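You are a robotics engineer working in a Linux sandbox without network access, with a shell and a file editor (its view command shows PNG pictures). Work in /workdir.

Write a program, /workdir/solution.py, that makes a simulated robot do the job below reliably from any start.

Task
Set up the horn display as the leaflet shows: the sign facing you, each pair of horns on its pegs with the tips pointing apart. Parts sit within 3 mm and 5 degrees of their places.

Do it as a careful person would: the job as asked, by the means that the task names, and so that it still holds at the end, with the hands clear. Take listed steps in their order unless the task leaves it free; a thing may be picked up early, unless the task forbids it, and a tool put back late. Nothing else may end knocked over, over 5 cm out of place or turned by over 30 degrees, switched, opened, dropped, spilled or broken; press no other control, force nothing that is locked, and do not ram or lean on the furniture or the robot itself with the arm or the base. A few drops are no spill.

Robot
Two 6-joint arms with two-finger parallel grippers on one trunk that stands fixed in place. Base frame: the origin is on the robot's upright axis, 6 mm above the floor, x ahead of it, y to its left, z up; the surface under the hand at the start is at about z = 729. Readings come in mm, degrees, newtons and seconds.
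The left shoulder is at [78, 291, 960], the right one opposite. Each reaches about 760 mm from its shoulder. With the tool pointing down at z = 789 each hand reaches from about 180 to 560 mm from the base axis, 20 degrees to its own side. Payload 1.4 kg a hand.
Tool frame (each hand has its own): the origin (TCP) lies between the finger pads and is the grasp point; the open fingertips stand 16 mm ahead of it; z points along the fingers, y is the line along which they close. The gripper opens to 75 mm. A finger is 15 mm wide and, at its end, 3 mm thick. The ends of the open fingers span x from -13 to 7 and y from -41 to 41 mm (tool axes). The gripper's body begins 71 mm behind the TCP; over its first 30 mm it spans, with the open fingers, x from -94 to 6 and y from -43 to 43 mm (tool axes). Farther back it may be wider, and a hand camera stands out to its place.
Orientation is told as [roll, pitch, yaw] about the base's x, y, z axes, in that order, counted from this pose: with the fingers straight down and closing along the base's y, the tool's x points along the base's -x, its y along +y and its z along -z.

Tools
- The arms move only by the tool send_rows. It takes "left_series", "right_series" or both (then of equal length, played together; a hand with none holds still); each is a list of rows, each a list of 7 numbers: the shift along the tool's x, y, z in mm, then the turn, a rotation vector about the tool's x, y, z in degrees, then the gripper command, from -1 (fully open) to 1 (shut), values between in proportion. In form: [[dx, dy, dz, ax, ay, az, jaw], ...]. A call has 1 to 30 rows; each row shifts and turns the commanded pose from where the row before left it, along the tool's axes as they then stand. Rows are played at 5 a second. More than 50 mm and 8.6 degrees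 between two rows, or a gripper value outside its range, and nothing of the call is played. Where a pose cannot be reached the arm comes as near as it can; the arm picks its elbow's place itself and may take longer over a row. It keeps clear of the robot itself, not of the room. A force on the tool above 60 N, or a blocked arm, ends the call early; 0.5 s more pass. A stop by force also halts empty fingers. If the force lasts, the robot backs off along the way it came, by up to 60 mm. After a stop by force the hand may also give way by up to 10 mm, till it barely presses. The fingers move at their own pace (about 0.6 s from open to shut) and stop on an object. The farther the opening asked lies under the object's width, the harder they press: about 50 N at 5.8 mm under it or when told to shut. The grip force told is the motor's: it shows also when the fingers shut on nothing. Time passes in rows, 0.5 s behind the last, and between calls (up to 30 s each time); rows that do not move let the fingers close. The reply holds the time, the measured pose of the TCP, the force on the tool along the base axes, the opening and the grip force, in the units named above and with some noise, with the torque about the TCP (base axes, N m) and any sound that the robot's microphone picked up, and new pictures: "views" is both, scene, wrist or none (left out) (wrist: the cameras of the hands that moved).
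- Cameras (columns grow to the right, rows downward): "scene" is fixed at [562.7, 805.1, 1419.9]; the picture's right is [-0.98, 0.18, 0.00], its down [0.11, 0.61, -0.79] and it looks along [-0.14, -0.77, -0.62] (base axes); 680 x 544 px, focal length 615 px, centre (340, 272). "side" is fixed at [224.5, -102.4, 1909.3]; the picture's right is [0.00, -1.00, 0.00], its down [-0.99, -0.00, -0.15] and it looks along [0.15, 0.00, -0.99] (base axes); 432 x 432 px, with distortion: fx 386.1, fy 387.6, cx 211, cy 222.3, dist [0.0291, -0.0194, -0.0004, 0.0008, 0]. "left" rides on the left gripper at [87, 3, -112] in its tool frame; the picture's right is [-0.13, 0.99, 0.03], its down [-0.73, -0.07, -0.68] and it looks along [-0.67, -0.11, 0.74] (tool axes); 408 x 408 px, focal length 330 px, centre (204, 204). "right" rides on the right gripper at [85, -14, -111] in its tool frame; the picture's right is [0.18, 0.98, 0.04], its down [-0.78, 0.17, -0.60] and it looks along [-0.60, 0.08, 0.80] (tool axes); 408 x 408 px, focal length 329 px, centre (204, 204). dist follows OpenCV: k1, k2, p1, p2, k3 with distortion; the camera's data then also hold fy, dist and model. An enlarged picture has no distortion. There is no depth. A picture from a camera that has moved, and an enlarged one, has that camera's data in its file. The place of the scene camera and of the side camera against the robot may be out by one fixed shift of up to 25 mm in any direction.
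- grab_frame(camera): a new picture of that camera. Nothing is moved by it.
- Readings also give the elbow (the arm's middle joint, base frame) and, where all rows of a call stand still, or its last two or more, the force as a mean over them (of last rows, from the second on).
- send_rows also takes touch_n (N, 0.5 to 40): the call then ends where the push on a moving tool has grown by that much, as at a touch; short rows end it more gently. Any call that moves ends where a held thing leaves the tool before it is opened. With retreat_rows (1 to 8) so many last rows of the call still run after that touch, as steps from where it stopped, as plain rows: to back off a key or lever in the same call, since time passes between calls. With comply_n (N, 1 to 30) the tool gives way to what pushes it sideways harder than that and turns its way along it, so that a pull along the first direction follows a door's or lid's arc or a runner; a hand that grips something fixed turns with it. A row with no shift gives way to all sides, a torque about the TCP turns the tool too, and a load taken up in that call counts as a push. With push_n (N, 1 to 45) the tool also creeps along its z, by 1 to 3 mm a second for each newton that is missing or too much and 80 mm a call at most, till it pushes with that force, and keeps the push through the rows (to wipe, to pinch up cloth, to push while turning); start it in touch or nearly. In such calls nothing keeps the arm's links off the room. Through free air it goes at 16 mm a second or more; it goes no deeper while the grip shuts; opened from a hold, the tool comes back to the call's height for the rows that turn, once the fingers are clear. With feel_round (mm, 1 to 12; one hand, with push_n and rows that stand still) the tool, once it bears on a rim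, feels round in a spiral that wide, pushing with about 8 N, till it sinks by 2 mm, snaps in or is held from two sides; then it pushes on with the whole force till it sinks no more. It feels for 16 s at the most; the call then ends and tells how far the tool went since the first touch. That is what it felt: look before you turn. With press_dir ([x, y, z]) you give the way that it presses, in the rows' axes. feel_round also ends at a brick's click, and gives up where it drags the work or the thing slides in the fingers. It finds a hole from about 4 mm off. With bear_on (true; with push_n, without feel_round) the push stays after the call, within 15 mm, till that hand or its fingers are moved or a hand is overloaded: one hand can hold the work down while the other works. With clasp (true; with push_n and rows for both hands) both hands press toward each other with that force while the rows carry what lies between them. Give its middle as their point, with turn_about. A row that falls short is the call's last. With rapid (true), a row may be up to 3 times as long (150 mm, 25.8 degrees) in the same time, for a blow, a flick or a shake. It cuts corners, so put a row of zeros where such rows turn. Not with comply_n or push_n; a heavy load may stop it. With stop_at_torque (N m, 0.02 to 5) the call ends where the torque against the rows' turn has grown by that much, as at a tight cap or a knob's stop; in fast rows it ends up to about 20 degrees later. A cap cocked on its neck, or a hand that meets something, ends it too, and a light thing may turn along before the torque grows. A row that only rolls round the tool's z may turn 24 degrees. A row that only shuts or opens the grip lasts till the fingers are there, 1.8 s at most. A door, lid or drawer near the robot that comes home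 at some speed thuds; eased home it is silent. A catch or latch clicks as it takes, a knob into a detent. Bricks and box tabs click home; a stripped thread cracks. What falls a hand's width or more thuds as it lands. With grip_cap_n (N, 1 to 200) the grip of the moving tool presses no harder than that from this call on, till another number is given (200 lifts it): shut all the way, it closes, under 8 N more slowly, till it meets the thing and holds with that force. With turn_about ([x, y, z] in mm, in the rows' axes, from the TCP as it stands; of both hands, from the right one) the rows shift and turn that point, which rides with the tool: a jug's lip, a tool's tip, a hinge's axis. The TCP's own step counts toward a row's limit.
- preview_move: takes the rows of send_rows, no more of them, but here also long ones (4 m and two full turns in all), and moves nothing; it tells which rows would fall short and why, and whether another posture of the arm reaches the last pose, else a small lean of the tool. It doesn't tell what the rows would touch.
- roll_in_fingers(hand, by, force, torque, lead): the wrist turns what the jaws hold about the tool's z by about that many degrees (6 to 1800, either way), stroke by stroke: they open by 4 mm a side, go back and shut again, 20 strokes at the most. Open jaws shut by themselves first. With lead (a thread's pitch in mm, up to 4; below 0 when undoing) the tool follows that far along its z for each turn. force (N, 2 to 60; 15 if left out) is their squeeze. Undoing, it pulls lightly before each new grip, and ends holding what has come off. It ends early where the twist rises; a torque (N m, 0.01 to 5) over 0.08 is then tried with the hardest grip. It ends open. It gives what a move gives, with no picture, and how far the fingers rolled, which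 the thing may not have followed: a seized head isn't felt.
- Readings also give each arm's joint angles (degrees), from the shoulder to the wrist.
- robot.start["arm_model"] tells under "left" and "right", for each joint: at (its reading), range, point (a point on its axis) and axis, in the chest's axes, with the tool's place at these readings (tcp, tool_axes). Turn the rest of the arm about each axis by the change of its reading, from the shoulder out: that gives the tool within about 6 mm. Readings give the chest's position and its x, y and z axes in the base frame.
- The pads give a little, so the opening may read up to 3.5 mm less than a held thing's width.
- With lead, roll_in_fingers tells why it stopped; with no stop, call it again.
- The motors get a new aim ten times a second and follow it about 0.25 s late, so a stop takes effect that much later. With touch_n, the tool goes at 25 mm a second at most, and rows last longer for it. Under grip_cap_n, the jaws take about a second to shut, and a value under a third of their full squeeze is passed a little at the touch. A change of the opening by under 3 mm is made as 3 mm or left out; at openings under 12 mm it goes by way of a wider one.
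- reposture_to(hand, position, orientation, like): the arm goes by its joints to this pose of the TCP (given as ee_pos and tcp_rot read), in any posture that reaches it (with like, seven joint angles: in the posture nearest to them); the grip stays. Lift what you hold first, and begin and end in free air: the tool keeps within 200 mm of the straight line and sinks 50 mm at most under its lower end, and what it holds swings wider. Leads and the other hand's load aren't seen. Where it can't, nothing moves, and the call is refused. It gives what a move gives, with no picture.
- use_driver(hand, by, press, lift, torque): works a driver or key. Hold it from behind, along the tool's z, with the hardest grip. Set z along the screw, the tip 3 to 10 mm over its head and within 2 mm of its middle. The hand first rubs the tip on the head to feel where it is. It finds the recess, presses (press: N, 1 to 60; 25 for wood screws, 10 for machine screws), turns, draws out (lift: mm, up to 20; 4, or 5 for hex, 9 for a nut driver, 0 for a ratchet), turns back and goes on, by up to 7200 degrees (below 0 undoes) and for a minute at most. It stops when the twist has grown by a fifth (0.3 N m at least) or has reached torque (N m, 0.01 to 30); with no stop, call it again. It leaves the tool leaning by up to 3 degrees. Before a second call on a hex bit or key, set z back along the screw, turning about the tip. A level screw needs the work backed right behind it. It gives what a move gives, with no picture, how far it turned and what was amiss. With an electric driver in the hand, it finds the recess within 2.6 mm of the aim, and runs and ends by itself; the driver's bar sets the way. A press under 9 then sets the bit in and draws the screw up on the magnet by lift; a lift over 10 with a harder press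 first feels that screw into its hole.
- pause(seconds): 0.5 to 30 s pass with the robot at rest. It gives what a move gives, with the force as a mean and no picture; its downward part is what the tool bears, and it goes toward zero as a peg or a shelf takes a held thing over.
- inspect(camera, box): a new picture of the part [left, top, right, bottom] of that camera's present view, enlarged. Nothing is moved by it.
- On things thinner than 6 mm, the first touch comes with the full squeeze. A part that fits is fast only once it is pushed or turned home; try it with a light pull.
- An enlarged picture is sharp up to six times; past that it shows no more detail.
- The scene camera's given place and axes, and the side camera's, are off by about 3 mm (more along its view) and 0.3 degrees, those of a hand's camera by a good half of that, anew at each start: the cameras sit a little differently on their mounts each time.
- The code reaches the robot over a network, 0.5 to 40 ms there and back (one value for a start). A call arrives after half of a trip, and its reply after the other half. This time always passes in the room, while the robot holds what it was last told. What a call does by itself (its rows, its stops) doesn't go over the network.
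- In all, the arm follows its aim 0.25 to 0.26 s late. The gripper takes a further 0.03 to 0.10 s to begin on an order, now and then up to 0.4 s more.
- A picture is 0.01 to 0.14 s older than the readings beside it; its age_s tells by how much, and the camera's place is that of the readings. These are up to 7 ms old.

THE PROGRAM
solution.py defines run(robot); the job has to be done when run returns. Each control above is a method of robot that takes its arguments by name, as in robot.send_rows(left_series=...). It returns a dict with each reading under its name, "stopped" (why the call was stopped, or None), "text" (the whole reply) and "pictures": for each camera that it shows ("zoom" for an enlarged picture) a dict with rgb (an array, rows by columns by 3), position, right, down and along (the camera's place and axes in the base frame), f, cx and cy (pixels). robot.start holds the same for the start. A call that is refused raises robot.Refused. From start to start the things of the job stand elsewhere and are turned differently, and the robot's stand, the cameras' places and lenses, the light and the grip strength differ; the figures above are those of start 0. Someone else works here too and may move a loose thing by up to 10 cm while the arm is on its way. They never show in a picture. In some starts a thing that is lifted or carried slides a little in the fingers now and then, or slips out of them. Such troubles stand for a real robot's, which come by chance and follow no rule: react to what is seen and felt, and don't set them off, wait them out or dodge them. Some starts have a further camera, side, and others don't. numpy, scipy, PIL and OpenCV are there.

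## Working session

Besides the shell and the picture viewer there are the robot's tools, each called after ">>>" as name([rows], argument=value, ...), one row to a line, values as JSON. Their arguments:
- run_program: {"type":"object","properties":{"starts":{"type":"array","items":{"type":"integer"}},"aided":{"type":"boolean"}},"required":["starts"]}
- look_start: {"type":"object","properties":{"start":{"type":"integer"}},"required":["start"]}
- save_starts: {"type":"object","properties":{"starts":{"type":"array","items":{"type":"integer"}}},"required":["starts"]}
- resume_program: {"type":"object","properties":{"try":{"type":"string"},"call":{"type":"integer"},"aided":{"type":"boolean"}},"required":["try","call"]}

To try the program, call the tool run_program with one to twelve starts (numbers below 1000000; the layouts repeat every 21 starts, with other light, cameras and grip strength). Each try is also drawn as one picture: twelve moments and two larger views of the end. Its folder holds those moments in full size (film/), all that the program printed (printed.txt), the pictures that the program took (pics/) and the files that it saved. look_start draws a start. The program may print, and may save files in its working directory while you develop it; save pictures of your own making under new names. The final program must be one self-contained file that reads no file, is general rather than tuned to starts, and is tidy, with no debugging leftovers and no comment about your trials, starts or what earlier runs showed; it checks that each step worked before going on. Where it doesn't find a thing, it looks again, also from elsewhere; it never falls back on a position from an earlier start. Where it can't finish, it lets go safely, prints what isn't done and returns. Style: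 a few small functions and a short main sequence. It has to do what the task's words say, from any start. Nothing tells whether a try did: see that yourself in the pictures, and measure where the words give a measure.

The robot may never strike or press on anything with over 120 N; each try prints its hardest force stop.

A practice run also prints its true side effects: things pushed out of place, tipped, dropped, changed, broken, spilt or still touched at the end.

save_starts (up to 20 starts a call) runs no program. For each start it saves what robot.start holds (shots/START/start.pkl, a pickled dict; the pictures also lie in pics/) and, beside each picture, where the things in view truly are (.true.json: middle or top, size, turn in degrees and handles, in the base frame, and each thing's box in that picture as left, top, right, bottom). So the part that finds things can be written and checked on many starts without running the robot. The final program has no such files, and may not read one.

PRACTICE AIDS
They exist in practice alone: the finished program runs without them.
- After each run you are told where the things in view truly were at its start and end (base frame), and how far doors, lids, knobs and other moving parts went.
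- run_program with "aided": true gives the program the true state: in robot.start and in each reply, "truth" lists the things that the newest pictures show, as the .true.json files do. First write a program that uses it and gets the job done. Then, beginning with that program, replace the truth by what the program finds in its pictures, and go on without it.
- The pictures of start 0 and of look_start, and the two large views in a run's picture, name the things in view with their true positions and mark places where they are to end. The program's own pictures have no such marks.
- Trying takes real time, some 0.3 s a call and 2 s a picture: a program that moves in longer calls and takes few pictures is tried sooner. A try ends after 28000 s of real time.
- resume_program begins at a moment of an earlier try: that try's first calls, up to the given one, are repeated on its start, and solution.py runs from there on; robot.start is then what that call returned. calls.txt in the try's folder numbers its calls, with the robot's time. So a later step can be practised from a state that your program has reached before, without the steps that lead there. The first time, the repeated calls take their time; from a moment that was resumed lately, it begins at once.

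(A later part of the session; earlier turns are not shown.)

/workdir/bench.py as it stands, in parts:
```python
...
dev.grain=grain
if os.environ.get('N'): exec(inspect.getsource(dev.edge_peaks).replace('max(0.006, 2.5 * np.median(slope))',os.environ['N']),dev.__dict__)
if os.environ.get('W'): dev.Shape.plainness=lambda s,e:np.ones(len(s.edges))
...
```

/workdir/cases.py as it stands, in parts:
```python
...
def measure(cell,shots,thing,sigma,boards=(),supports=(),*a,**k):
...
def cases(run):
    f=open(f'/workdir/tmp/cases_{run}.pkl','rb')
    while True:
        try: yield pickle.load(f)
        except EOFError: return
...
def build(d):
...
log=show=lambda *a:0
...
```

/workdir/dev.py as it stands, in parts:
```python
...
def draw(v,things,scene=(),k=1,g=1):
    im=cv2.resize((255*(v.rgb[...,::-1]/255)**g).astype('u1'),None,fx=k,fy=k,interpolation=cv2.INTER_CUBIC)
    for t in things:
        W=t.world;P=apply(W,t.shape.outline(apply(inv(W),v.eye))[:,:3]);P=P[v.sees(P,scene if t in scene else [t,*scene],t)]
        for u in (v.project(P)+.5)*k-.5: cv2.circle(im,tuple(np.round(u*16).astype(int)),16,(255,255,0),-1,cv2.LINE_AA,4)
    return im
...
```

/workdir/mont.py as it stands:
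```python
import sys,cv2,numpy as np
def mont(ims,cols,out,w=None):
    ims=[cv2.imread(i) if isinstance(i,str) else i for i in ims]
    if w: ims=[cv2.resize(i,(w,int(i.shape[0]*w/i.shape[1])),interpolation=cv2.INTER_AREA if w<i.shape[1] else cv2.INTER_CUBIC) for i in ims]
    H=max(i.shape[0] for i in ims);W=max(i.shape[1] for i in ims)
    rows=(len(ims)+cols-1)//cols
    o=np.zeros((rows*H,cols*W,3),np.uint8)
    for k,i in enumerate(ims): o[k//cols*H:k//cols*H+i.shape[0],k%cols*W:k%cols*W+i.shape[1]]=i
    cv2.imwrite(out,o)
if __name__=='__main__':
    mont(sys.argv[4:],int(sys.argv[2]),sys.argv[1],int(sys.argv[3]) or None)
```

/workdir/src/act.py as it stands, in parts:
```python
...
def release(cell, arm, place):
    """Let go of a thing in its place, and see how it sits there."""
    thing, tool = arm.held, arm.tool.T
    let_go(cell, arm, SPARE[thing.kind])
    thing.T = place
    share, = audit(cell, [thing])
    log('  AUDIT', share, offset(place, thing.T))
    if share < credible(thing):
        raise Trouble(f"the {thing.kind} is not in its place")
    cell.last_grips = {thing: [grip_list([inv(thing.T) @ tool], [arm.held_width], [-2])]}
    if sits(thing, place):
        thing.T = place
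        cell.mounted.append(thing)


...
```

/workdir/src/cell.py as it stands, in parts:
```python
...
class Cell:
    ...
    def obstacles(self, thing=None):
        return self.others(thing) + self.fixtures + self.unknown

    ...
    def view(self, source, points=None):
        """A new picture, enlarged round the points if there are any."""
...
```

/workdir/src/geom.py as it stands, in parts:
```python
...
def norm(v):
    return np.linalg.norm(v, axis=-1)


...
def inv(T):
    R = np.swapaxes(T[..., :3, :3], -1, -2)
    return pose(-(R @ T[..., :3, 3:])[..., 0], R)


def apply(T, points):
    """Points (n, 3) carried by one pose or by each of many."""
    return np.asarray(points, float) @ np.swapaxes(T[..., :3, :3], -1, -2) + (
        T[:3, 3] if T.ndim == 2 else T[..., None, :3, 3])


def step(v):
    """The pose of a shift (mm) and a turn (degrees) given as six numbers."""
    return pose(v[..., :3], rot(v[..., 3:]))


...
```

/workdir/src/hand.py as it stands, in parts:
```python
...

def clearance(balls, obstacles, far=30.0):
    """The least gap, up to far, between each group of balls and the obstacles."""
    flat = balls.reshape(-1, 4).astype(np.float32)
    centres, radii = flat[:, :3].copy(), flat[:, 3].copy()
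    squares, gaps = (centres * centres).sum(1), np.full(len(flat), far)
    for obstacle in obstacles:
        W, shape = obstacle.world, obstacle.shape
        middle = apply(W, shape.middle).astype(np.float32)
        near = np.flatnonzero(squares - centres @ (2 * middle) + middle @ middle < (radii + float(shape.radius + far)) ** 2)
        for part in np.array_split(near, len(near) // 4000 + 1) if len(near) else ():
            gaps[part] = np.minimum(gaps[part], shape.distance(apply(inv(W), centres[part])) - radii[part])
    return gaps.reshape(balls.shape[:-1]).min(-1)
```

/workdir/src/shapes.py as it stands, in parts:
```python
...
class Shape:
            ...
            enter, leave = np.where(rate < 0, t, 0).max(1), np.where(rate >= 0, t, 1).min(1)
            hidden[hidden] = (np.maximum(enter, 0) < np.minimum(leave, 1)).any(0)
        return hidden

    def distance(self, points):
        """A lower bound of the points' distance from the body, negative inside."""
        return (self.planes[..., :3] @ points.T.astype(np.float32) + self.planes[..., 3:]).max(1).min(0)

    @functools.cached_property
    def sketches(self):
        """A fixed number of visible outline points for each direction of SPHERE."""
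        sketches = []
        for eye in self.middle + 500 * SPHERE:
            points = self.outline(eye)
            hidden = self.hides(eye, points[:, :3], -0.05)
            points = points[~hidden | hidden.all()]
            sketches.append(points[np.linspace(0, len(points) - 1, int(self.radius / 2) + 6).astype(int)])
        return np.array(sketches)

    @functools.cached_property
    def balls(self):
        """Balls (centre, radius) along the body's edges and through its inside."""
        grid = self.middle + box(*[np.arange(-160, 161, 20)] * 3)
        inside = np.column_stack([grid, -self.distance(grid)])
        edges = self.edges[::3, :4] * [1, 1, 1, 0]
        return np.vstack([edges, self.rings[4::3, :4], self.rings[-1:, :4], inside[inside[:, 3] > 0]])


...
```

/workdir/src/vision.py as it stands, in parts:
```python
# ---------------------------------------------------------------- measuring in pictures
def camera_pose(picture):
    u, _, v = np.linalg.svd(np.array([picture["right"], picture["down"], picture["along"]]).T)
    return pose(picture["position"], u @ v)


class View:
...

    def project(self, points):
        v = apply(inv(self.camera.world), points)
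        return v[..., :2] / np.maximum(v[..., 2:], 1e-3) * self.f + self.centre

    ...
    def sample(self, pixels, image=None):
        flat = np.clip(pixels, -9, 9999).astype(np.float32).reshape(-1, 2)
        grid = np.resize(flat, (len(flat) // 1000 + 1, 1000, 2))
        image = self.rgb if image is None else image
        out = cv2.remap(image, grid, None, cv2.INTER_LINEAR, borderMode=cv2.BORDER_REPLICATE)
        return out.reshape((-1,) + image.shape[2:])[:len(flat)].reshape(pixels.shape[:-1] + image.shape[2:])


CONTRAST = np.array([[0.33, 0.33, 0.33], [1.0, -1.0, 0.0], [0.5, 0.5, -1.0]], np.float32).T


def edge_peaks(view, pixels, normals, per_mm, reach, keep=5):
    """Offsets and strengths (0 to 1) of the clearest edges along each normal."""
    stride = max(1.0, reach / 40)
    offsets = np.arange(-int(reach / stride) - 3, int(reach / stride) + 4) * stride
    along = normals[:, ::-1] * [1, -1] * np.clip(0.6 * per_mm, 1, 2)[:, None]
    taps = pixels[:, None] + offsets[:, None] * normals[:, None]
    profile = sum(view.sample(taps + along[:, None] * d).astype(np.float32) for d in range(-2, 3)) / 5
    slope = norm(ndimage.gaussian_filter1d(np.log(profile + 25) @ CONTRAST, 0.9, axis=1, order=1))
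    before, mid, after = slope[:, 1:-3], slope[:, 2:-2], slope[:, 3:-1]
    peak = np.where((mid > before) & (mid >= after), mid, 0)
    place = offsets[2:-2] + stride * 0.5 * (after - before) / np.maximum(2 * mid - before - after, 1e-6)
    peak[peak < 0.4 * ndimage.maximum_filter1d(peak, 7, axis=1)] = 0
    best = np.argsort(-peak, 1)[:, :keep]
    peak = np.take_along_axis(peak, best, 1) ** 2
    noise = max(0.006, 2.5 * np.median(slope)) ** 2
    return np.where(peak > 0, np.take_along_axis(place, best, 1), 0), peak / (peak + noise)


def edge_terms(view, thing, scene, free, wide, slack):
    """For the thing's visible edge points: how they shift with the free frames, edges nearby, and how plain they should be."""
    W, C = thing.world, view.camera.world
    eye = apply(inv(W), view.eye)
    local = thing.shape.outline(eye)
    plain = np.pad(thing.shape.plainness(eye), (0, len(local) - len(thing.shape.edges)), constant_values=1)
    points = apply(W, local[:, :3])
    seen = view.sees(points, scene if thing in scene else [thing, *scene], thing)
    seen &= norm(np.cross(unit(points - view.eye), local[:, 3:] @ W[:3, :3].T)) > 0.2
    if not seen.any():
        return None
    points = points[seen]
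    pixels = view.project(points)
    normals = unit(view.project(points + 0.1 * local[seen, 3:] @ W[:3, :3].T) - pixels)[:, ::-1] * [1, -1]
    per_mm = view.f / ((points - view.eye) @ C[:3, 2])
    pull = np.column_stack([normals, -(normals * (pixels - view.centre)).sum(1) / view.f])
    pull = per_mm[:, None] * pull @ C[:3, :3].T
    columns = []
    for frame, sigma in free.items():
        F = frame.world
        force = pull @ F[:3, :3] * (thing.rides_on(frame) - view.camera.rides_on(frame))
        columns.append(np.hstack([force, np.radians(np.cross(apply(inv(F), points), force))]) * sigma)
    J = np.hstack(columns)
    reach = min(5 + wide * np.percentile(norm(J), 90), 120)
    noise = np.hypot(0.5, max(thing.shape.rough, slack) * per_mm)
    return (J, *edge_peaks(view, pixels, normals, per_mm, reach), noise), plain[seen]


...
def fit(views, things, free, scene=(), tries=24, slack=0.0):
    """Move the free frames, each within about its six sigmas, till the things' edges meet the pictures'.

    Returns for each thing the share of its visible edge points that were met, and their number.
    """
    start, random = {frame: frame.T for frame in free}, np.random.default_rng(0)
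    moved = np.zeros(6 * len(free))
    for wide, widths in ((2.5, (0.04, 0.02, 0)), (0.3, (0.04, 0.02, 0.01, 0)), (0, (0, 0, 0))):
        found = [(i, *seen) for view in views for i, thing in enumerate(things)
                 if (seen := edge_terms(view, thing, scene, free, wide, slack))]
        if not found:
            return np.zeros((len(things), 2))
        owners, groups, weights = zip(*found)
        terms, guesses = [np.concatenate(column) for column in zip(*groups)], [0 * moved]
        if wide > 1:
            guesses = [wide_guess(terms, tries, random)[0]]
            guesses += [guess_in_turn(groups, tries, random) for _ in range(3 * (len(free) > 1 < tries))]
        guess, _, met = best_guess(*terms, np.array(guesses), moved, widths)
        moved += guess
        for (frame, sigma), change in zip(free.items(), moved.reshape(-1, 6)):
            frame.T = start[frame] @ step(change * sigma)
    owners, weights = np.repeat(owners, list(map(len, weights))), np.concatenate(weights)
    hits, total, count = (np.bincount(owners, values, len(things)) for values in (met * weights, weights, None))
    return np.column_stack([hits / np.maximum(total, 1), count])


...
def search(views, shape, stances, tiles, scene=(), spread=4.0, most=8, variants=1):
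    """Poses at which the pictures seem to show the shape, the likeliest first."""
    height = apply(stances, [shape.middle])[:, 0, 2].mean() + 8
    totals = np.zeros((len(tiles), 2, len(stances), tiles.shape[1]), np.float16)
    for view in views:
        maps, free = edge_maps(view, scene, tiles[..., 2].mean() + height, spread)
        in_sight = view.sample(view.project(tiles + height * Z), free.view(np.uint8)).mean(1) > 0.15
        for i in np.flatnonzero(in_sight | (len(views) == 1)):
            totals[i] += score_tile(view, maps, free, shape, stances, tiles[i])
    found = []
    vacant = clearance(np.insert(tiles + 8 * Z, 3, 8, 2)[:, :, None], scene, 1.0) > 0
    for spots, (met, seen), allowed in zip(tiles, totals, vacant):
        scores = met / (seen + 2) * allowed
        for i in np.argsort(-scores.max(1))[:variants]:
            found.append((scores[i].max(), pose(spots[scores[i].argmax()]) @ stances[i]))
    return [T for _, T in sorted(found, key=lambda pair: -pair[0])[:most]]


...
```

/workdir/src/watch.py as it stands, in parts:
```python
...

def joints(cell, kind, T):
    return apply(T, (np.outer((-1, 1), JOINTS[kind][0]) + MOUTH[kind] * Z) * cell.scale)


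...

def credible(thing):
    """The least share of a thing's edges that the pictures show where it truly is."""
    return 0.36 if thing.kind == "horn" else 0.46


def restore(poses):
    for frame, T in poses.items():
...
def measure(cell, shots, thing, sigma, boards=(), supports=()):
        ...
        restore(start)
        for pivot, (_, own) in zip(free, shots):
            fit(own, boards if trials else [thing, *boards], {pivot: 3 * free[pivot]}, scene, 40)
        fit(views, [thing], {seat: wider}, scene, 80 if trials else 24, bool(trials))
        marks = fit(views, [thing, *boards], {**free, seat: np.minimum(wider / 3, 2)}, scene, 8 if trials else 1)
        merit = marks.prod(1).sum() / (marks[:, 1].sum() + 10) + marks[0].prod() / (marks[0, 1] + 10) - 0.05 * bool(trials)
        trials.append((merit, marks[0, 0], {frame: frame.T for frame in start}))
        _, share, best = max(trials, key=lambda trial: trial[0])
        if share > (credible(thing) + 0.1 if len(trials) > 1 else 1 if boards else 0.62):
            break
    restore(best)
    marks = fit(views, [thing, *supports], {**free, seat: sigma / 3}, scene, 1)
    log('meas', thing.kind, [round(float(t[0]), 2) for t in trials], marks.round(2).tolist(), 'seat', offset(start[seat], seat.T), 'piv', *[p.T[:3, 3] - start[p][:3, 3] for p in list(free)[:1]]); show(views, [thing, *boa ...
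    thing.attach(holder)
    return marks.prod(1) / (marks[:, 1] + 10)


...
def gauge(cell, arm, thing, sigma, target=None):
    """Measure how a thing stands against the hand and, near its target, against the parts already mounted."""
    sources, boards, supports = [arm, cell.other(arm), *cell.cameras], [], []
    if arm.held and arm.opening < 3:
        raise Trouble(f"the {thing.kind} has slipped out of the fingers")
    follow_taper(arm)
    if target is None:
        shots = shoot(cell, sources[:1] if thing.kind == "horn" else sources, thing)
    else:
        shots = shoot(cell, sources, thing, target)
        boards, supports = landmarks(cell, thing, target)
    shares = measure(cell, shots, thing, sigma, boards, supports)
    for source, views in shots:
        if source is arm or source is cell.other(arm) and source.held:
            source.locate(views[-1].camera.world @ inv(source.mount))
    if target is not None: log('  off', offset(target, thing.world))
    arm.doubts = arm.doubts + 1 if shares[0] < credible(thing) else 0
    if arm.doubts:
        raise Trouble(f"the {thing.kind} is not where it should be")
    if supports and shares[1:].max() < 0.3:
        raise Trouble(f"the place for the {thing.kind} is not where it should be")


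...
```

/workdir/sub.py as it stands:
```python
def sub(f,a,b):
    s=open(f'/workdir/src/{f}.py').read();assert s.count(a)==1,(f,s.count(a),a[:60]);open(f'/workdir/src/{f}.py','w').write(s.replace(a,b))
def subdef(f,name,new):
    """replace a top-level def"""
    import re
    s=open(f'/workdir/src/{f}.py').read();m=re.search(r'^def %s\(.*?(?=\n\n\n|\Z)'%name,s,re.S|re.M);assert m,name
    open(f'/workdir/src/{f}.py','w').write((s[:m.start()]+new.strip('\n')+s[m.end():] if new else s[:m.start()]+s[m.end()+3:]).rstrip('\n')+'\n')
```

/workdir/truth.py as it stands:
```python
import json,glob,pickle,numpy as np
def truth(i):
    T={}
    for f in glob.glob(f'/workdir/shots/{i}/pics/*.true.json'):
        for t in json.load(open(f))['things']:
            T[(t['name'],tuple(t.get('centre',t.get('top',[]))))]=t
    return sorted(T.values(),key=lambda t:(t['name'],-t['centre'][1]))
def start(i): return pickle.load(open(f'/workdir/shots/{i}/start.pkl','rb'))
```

```bash
cd /workdir && cat > tmp/a.py <<'E'
from sub import sub,subdef
sub('vision','''    def project(self, points):''','''    @functools.cached_property
    def grain(self):
        """The usual contrast between neighbouring pixels."""
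        return np.median(slopes(cv2.blur(self.rgb.astype(np.float32), (1, 5))[::5]))

    def project(self, points):''')
sub('vision','''CONTRAST = np.array([[0.33, 0.33, 0.33], [1.0, -1.0, 0.0], [0.5, 0.5, -1.0]], np.float32).T


''','')
sub('vision','''def camera_pose(picture):''','''CONTRAST = np.array([[0.33, 0.33, 0.33], [1.0, -1.0, 0.0], [0.5, 0.5, -1.0]], np.float32).T


def slopes(rows):
    """How fast brightness and hue change along rows of pixels."""
    return norm(ndimage.gaussian_filter1d(np.log(rows + 25) @ CONTRAST, 0.9, axis=1, order=1))


def camera_pose(picture):''')
sub('vision','''    profile = sum(view.sample(taps + along[:, None] * d).astype(np.float32) for d in range(-2, 3)) / 5
    slope = norm(ndimage.gaussian_filter1d(np.log(profile + 25) @ CONTRAST, 0.9, axis=1, order=1))
''','''    slope = slopes(sum(view.sample(taps + along[:, None] * d).astype(np.float32) for d in range(-2, 3)) / 5)
''')
sub('vision','max(0.006, 2.5 * np.median(slope))','max(0.006, 3 * view.grain)')
sub('vision','plain[seen]\n','plain[seen] / (plain[seen].sum() + 25)\n')
sub('vision','hits / np.maximum(total, 1), count','hits / np.maximum(total, 1e-9), count')
sub('vision','Returns for each thing the share of its visible edge points that were met, and their number.','Returns for each thing the share of its edges that were met, with every view counting, and how many points were seen.')
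subdef('hand','clearance','''def clearance(balls, obstacles, far=30.0):
    """The least gap, up to far, between each group of balls and the obstacles."""
    flat = balls.reshape(-1, 4).astype(np.float32)
    centres, radii = flat[:, :3].copy(), flat[:, 3].copy()
    squares, gaps = (centres * centres).sum(1), np.full(len(flat), float(far))
    for obstacle in obstacles:
        W, shape = obstacle.world, obstacle.shape
        middle = apply(W, shape.middle).astype(np.float32)
        rough = np.sqrt(abs(squares - centres @ (2 * middle) + middle @ middle)) - radii - float(shape.radius)
        near = np.flatnonzero(rough < far)
        for part in np.array_split(near, len(near) // 4000 + 1) if len(near) else ():
            fine = shape.distance(apply(inv(W), centres[part])) - radii[part]
            gaps[part] = np.minimum(gaps[part], np.maximum(rough[part], fine))
    return gaps.reshape(balls.shape[:-1]).min(-1)
''')
sub('watch','''def credible(thing):
    """The least share of a thing's edges that the pictures show where it truly is."""
    return 0.36 if thing.kind == "horn" else 0.46


''','')
sub('watch','''

def joints(''','''CREDIBLE = 0.53  # the least share of a thing's edges that close pictures show where it truly is


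def joints(''')
sub('watch','if share > (credible(thing) + 0.1 if len(trials) > 1 else 1 if boards else 0.62):','if share > (0.67 if len(trials) > 1 else 1 if boards else 0.74):')
sub('watch','shares[0] < credible(thing)','shares[0] < CREDIBLE')
sub('act','share < credible(thing)','share < CREDIBLE')
E
python - < tmp/a.py; cat > t21.py <<'E'
from cases import *
import dev
dev.log=dev.show=lambda *a:0
R=collections.defaultdict(list)
for run in sys.argv[1:]:
  for i,d in enumerate(cases(run)):
    c,shots,thing,sigma,boards,sup=build(d);sh=dev.measure(c,shots,thing,sigma,boards,sup)
    R[thing.kind,bool(d['holder']),bool(boards)].append((sh[0],sh[1:].max() if len(sh)>1 else 1,norm(joints(c,thing.kind,d['result'])-joints(c,thing.kind,thing.world)).max()))
    if sh[0]<.6: print(run,d['n'],thing.kind,thing.colour,sh.round(2),d['shares'].round(2))
for k,e in sorted(R.items()): e=np.array(e);print(k,len(e),np.percentile(e[:,0],(0,10,50)).round(2),'sup',np.percentile(e[:,1],(0,10)).round(2),'diff',np.percentile(e[:,2],(50,90,100)).round(1))
E
R=023_start34,023_start28,023_start31; (python t21.py 023_start34 023_start28 023_start31 > tmp/b1 2>&1 & python bench.py $R side,shelf,sign,horn 5 > tmp/b2 2>&1; wait); cat tmp/b1 tmp/b2
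```

```text
023_start34 605 sign  [0.6 0.6 0. ] [0.5 0.4 0. ]
('horn', False, False) 36 [0.7 0.7 0.8] sup [1. 1.] diff [0.  0.1 2.9]
('horn', False, True) 39 [0.7 0.7 0.8] sup [0.6 0.6] diff [0.  0.2 3.3]
('horn', True, False) 32 [0.7 0.7 0.8] sup [1. 1.] diff [0.1 0.4 0.9]
('horn', True, True) 47 [0.7 0.7 0.8] sup [0.5 0.6] diff [0.1 0.2 1. ]
('shelf', False, False) 8 [0.7 0.8 0.8] sup [1. 1.] diff [0. 0. 0.]
('shelf', False, True) 4 [0.7 0.7 0.8] sup [0.7 0.7] diff [0.  0.1 0.1]
('shelf', True, False) 12 [0.7 0.7 0.7] sup [1. 1.] diff [0.  0.2 1.1]
('shelf', True, True) 12 [0.7 0.7 0.7] sup [0.5 0.7] diff [0.1 0.4 3.6]
('side', False, False) 10 [0.7 0.7 0.7] sup [1. 1.] diff [0.  0.2 0.2]
('side', False, True) 5 [0.7 0.7 0.8] sup [0.7 0.7] diff [0. 0. 0.]
('side', True, False) 23 [0.7 0.7 0.8] sup [1. 1.] diff [0.  0.  0.1]
('side', True, True) 24 [0.7 0.7 0.7] sup [0.7 0.7] diff [0.1 1.  6.9]
('sign', False, False) 6 [0.8 0.8 0.8] sup [1. 1.] diff [0.  0.3 0.6]
('sign', False, True) 2 [0.6 0.6 0.7] sup [0.6 0.6] diff [0.9 1.6 1.8]
('sign', True, False) 23 [0.7 0.8 0.8] sup [1. 1.] diff [0.  0.5 4.3]
('sign', True, True) 44 [0.7 0.7 0.8] sup [0.6 0.7] diff [0.1 0.5 1.7]
('side', False) 4 median [0.1 0.1 2.3 2.2] >1.5: [0 0 3 2] >3: [0 0 1 2] share [0.74, 0.75, 0.79] false [0.22, 0.25, 0.26] sup 1.00 mean 0.96
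('side', True) 5 median [0.2 0.3 0.8 0.6] >1.5: [0 1 1 2] >3: [0 0 0 1] share [0.66, 0.66, 0.71] false [0.19, 0.24, 0.26] sup 0.72 mean 0.87
('shelf', True) 3 median [0.1 0.3 0.3 0.2] >1.5: [0 1 0 1] >3: [0 0 0 1] share [0.68, 0.69, 0.74] false [0.32, 0.38, 0.39] sup 0.70 mean 0.55
('sign', False) 7 median [ 0.5  0.3  3.9 21. ] >1.5: [1 0 6 6] >3: [1 0 6 5] share [0.76, 0.79, 0.8] false [0.26, 0.38, 0.39] sup 1.00 mean 1.36
('sign', True) 6 median [ 0.3  0.4  1.2 13.9] >1.5: [0 0 3 4] >3: [0 0 1 4] share [0.7, 0.71, 0.76] false [0.33, 0.37, 0.39] sup 0.66 mean 1.07
('shelf', False) 2 median [0.1 2.  2.4 3.2] >1.5: [0 1 1 1] >3: [0 1 1 1] share [0.7, 0.71, 0.73] false [0.26, 0.27, 0.28] sup 1.00 mean 1.12
('horn', True) 9 median [0.2 0.1 0.3 0.3] >1.5: [0 0 2 4] >3: [0 0 0 3] share [0.69, 0.72, 0.75] false [0.4, 0.47, 0.5] sup 0.53 mean 0.55
('horn', False) 4 median [0.3 0.  0.6 6.2] >1.5: [0 0 0 3] >3: [0 0 0 3] share [0.74, 0.75, 0.78] false [0.43, 0.44, 0.44] sup 1.00 mean 0.69
143.63549423217773
```

```bash
cd /workdir && cat > tmp/a.py <<'E'
from cases import *
import dev
dev.log=lambda *a:print(*a);dev.show=lambda *a:0
np.set_printoptions(precision=1,suppress=True)
ims=[];k=0
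for i,d in enumerate(cases('023_start31')):
    kind=d['things'][d['thing']][1]
    if kind!='sign' or not d['holder'] or i%5: continue
    c,shots,thing,sigma,boards,sup=build(d)
    thing.T=step(np.r_[10,0,10,0,12,0])@thing.T
    print(d['n'],[getattr(s,'hand',s) for s,_ in shots])
    sh=dev.measure(c,shots,thing,sigma,boards,sup)
    e=norm(joints(c,kind,d['result'])-joints(c,kind,thing.world)).max();print('err',e)
    if e>5:
        row=[cv2.resize(draw(v,[thing],c.things,g=.7),(300,300),interpolation=cv2.INTER_AREA) for _,vs in shots for v in vs][:6]
        ims.append(np.hstack(row+[row[0]*0]*(6-len(row))));k+=1
    if k==3: break
cv2.imwrite('tmp/m.png',np.vstack(ims))
E
python - < tmp/a.py | cut -c1-170
```

```text
682 ['right', 'left', 'scene', 'side']
meas sign [0.82, 1.56] [[0.86, 212.0]] seat [ -2.9  -0.2  -1.2   0.2 -12.   -0.1] piv [-0.1 -0.4 -0.9]
err 0.34995997667621426
726 ['left', 'scene', 'side']
meas sign [0.8, 0.49, 0.53, 0.67, 0.67, 0.67] [[0.42, 146.0]] seat [ 0.2  0.1 -0.2  0.9 -0.2 -0.9] piv [-0.1  0.   0.3]
err 57.80996368539705
770 ['left', 'scene', 'side']
meas sign [1.02, 1.02, 0.88, 1.21, 1.21, 1.21] [[0.63, 156.0], [0.82, 55.0], [0.7, 261.0]] seat [ -1.6   0.1  -0.9   0.2 -12.3   0. ] piv [-0.4 -0.2 -0.4]
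err 12.31968779092735
816 ['left', 'scene', 'side']
meas sign [1.0, 1.02, 0.95, 1.4] [[0.79, 147.0], [0.74, 60.0], [0.74, 282.0]] seat [ -8.8  -0.1  -9.2  -0.2 -11.7   0.1] piv [ 0.9  2.1 -0. ]
err 0.596458985048599
864 ['left', 'scene', 'side']
meas sign [0.97, 0.96, 0.93, 1.38] [[0.79, 144.0], [0.74, 63.0], [0.73, 236.0]] seat [ -7.5   0.1 -10.8   0.2 -10.3  -0.1] piv [0.2 0.8 1.6]
err 2.3314650419664305
923 ['right', 'left', 'scene', 'side']
meas sign [0.69, 0.74, 1.47] [[0.81, 227.0]] seat [ -7.6   0.3 -12.4   0.2 -12.2  -0.1] piv [ 0.6 -0.6 -0.1]
err 1.1231850967653538
969 ['left', 'scene', 'side']
meas sign [0.59, 0.85, 1.01, 1.44] [[0.89, 248.0]] seat [ -8.4   0.2 -11.6   0.2  -8.9  -0.1] piv [ 1.9 -1.4  1.3]
err 4.695832219500769
1022 ['left', 'scene', 'side']
meas sign [0.83, 0.8, 0.76, 1.09, 1.09, 1.09] [[0.65, 230.0]] seat [ -7.9   0.5 -13.4  -0.2 -10.   -0.3] piv [ 0.   0.1 -2.4]
err 11.024953253789974
```

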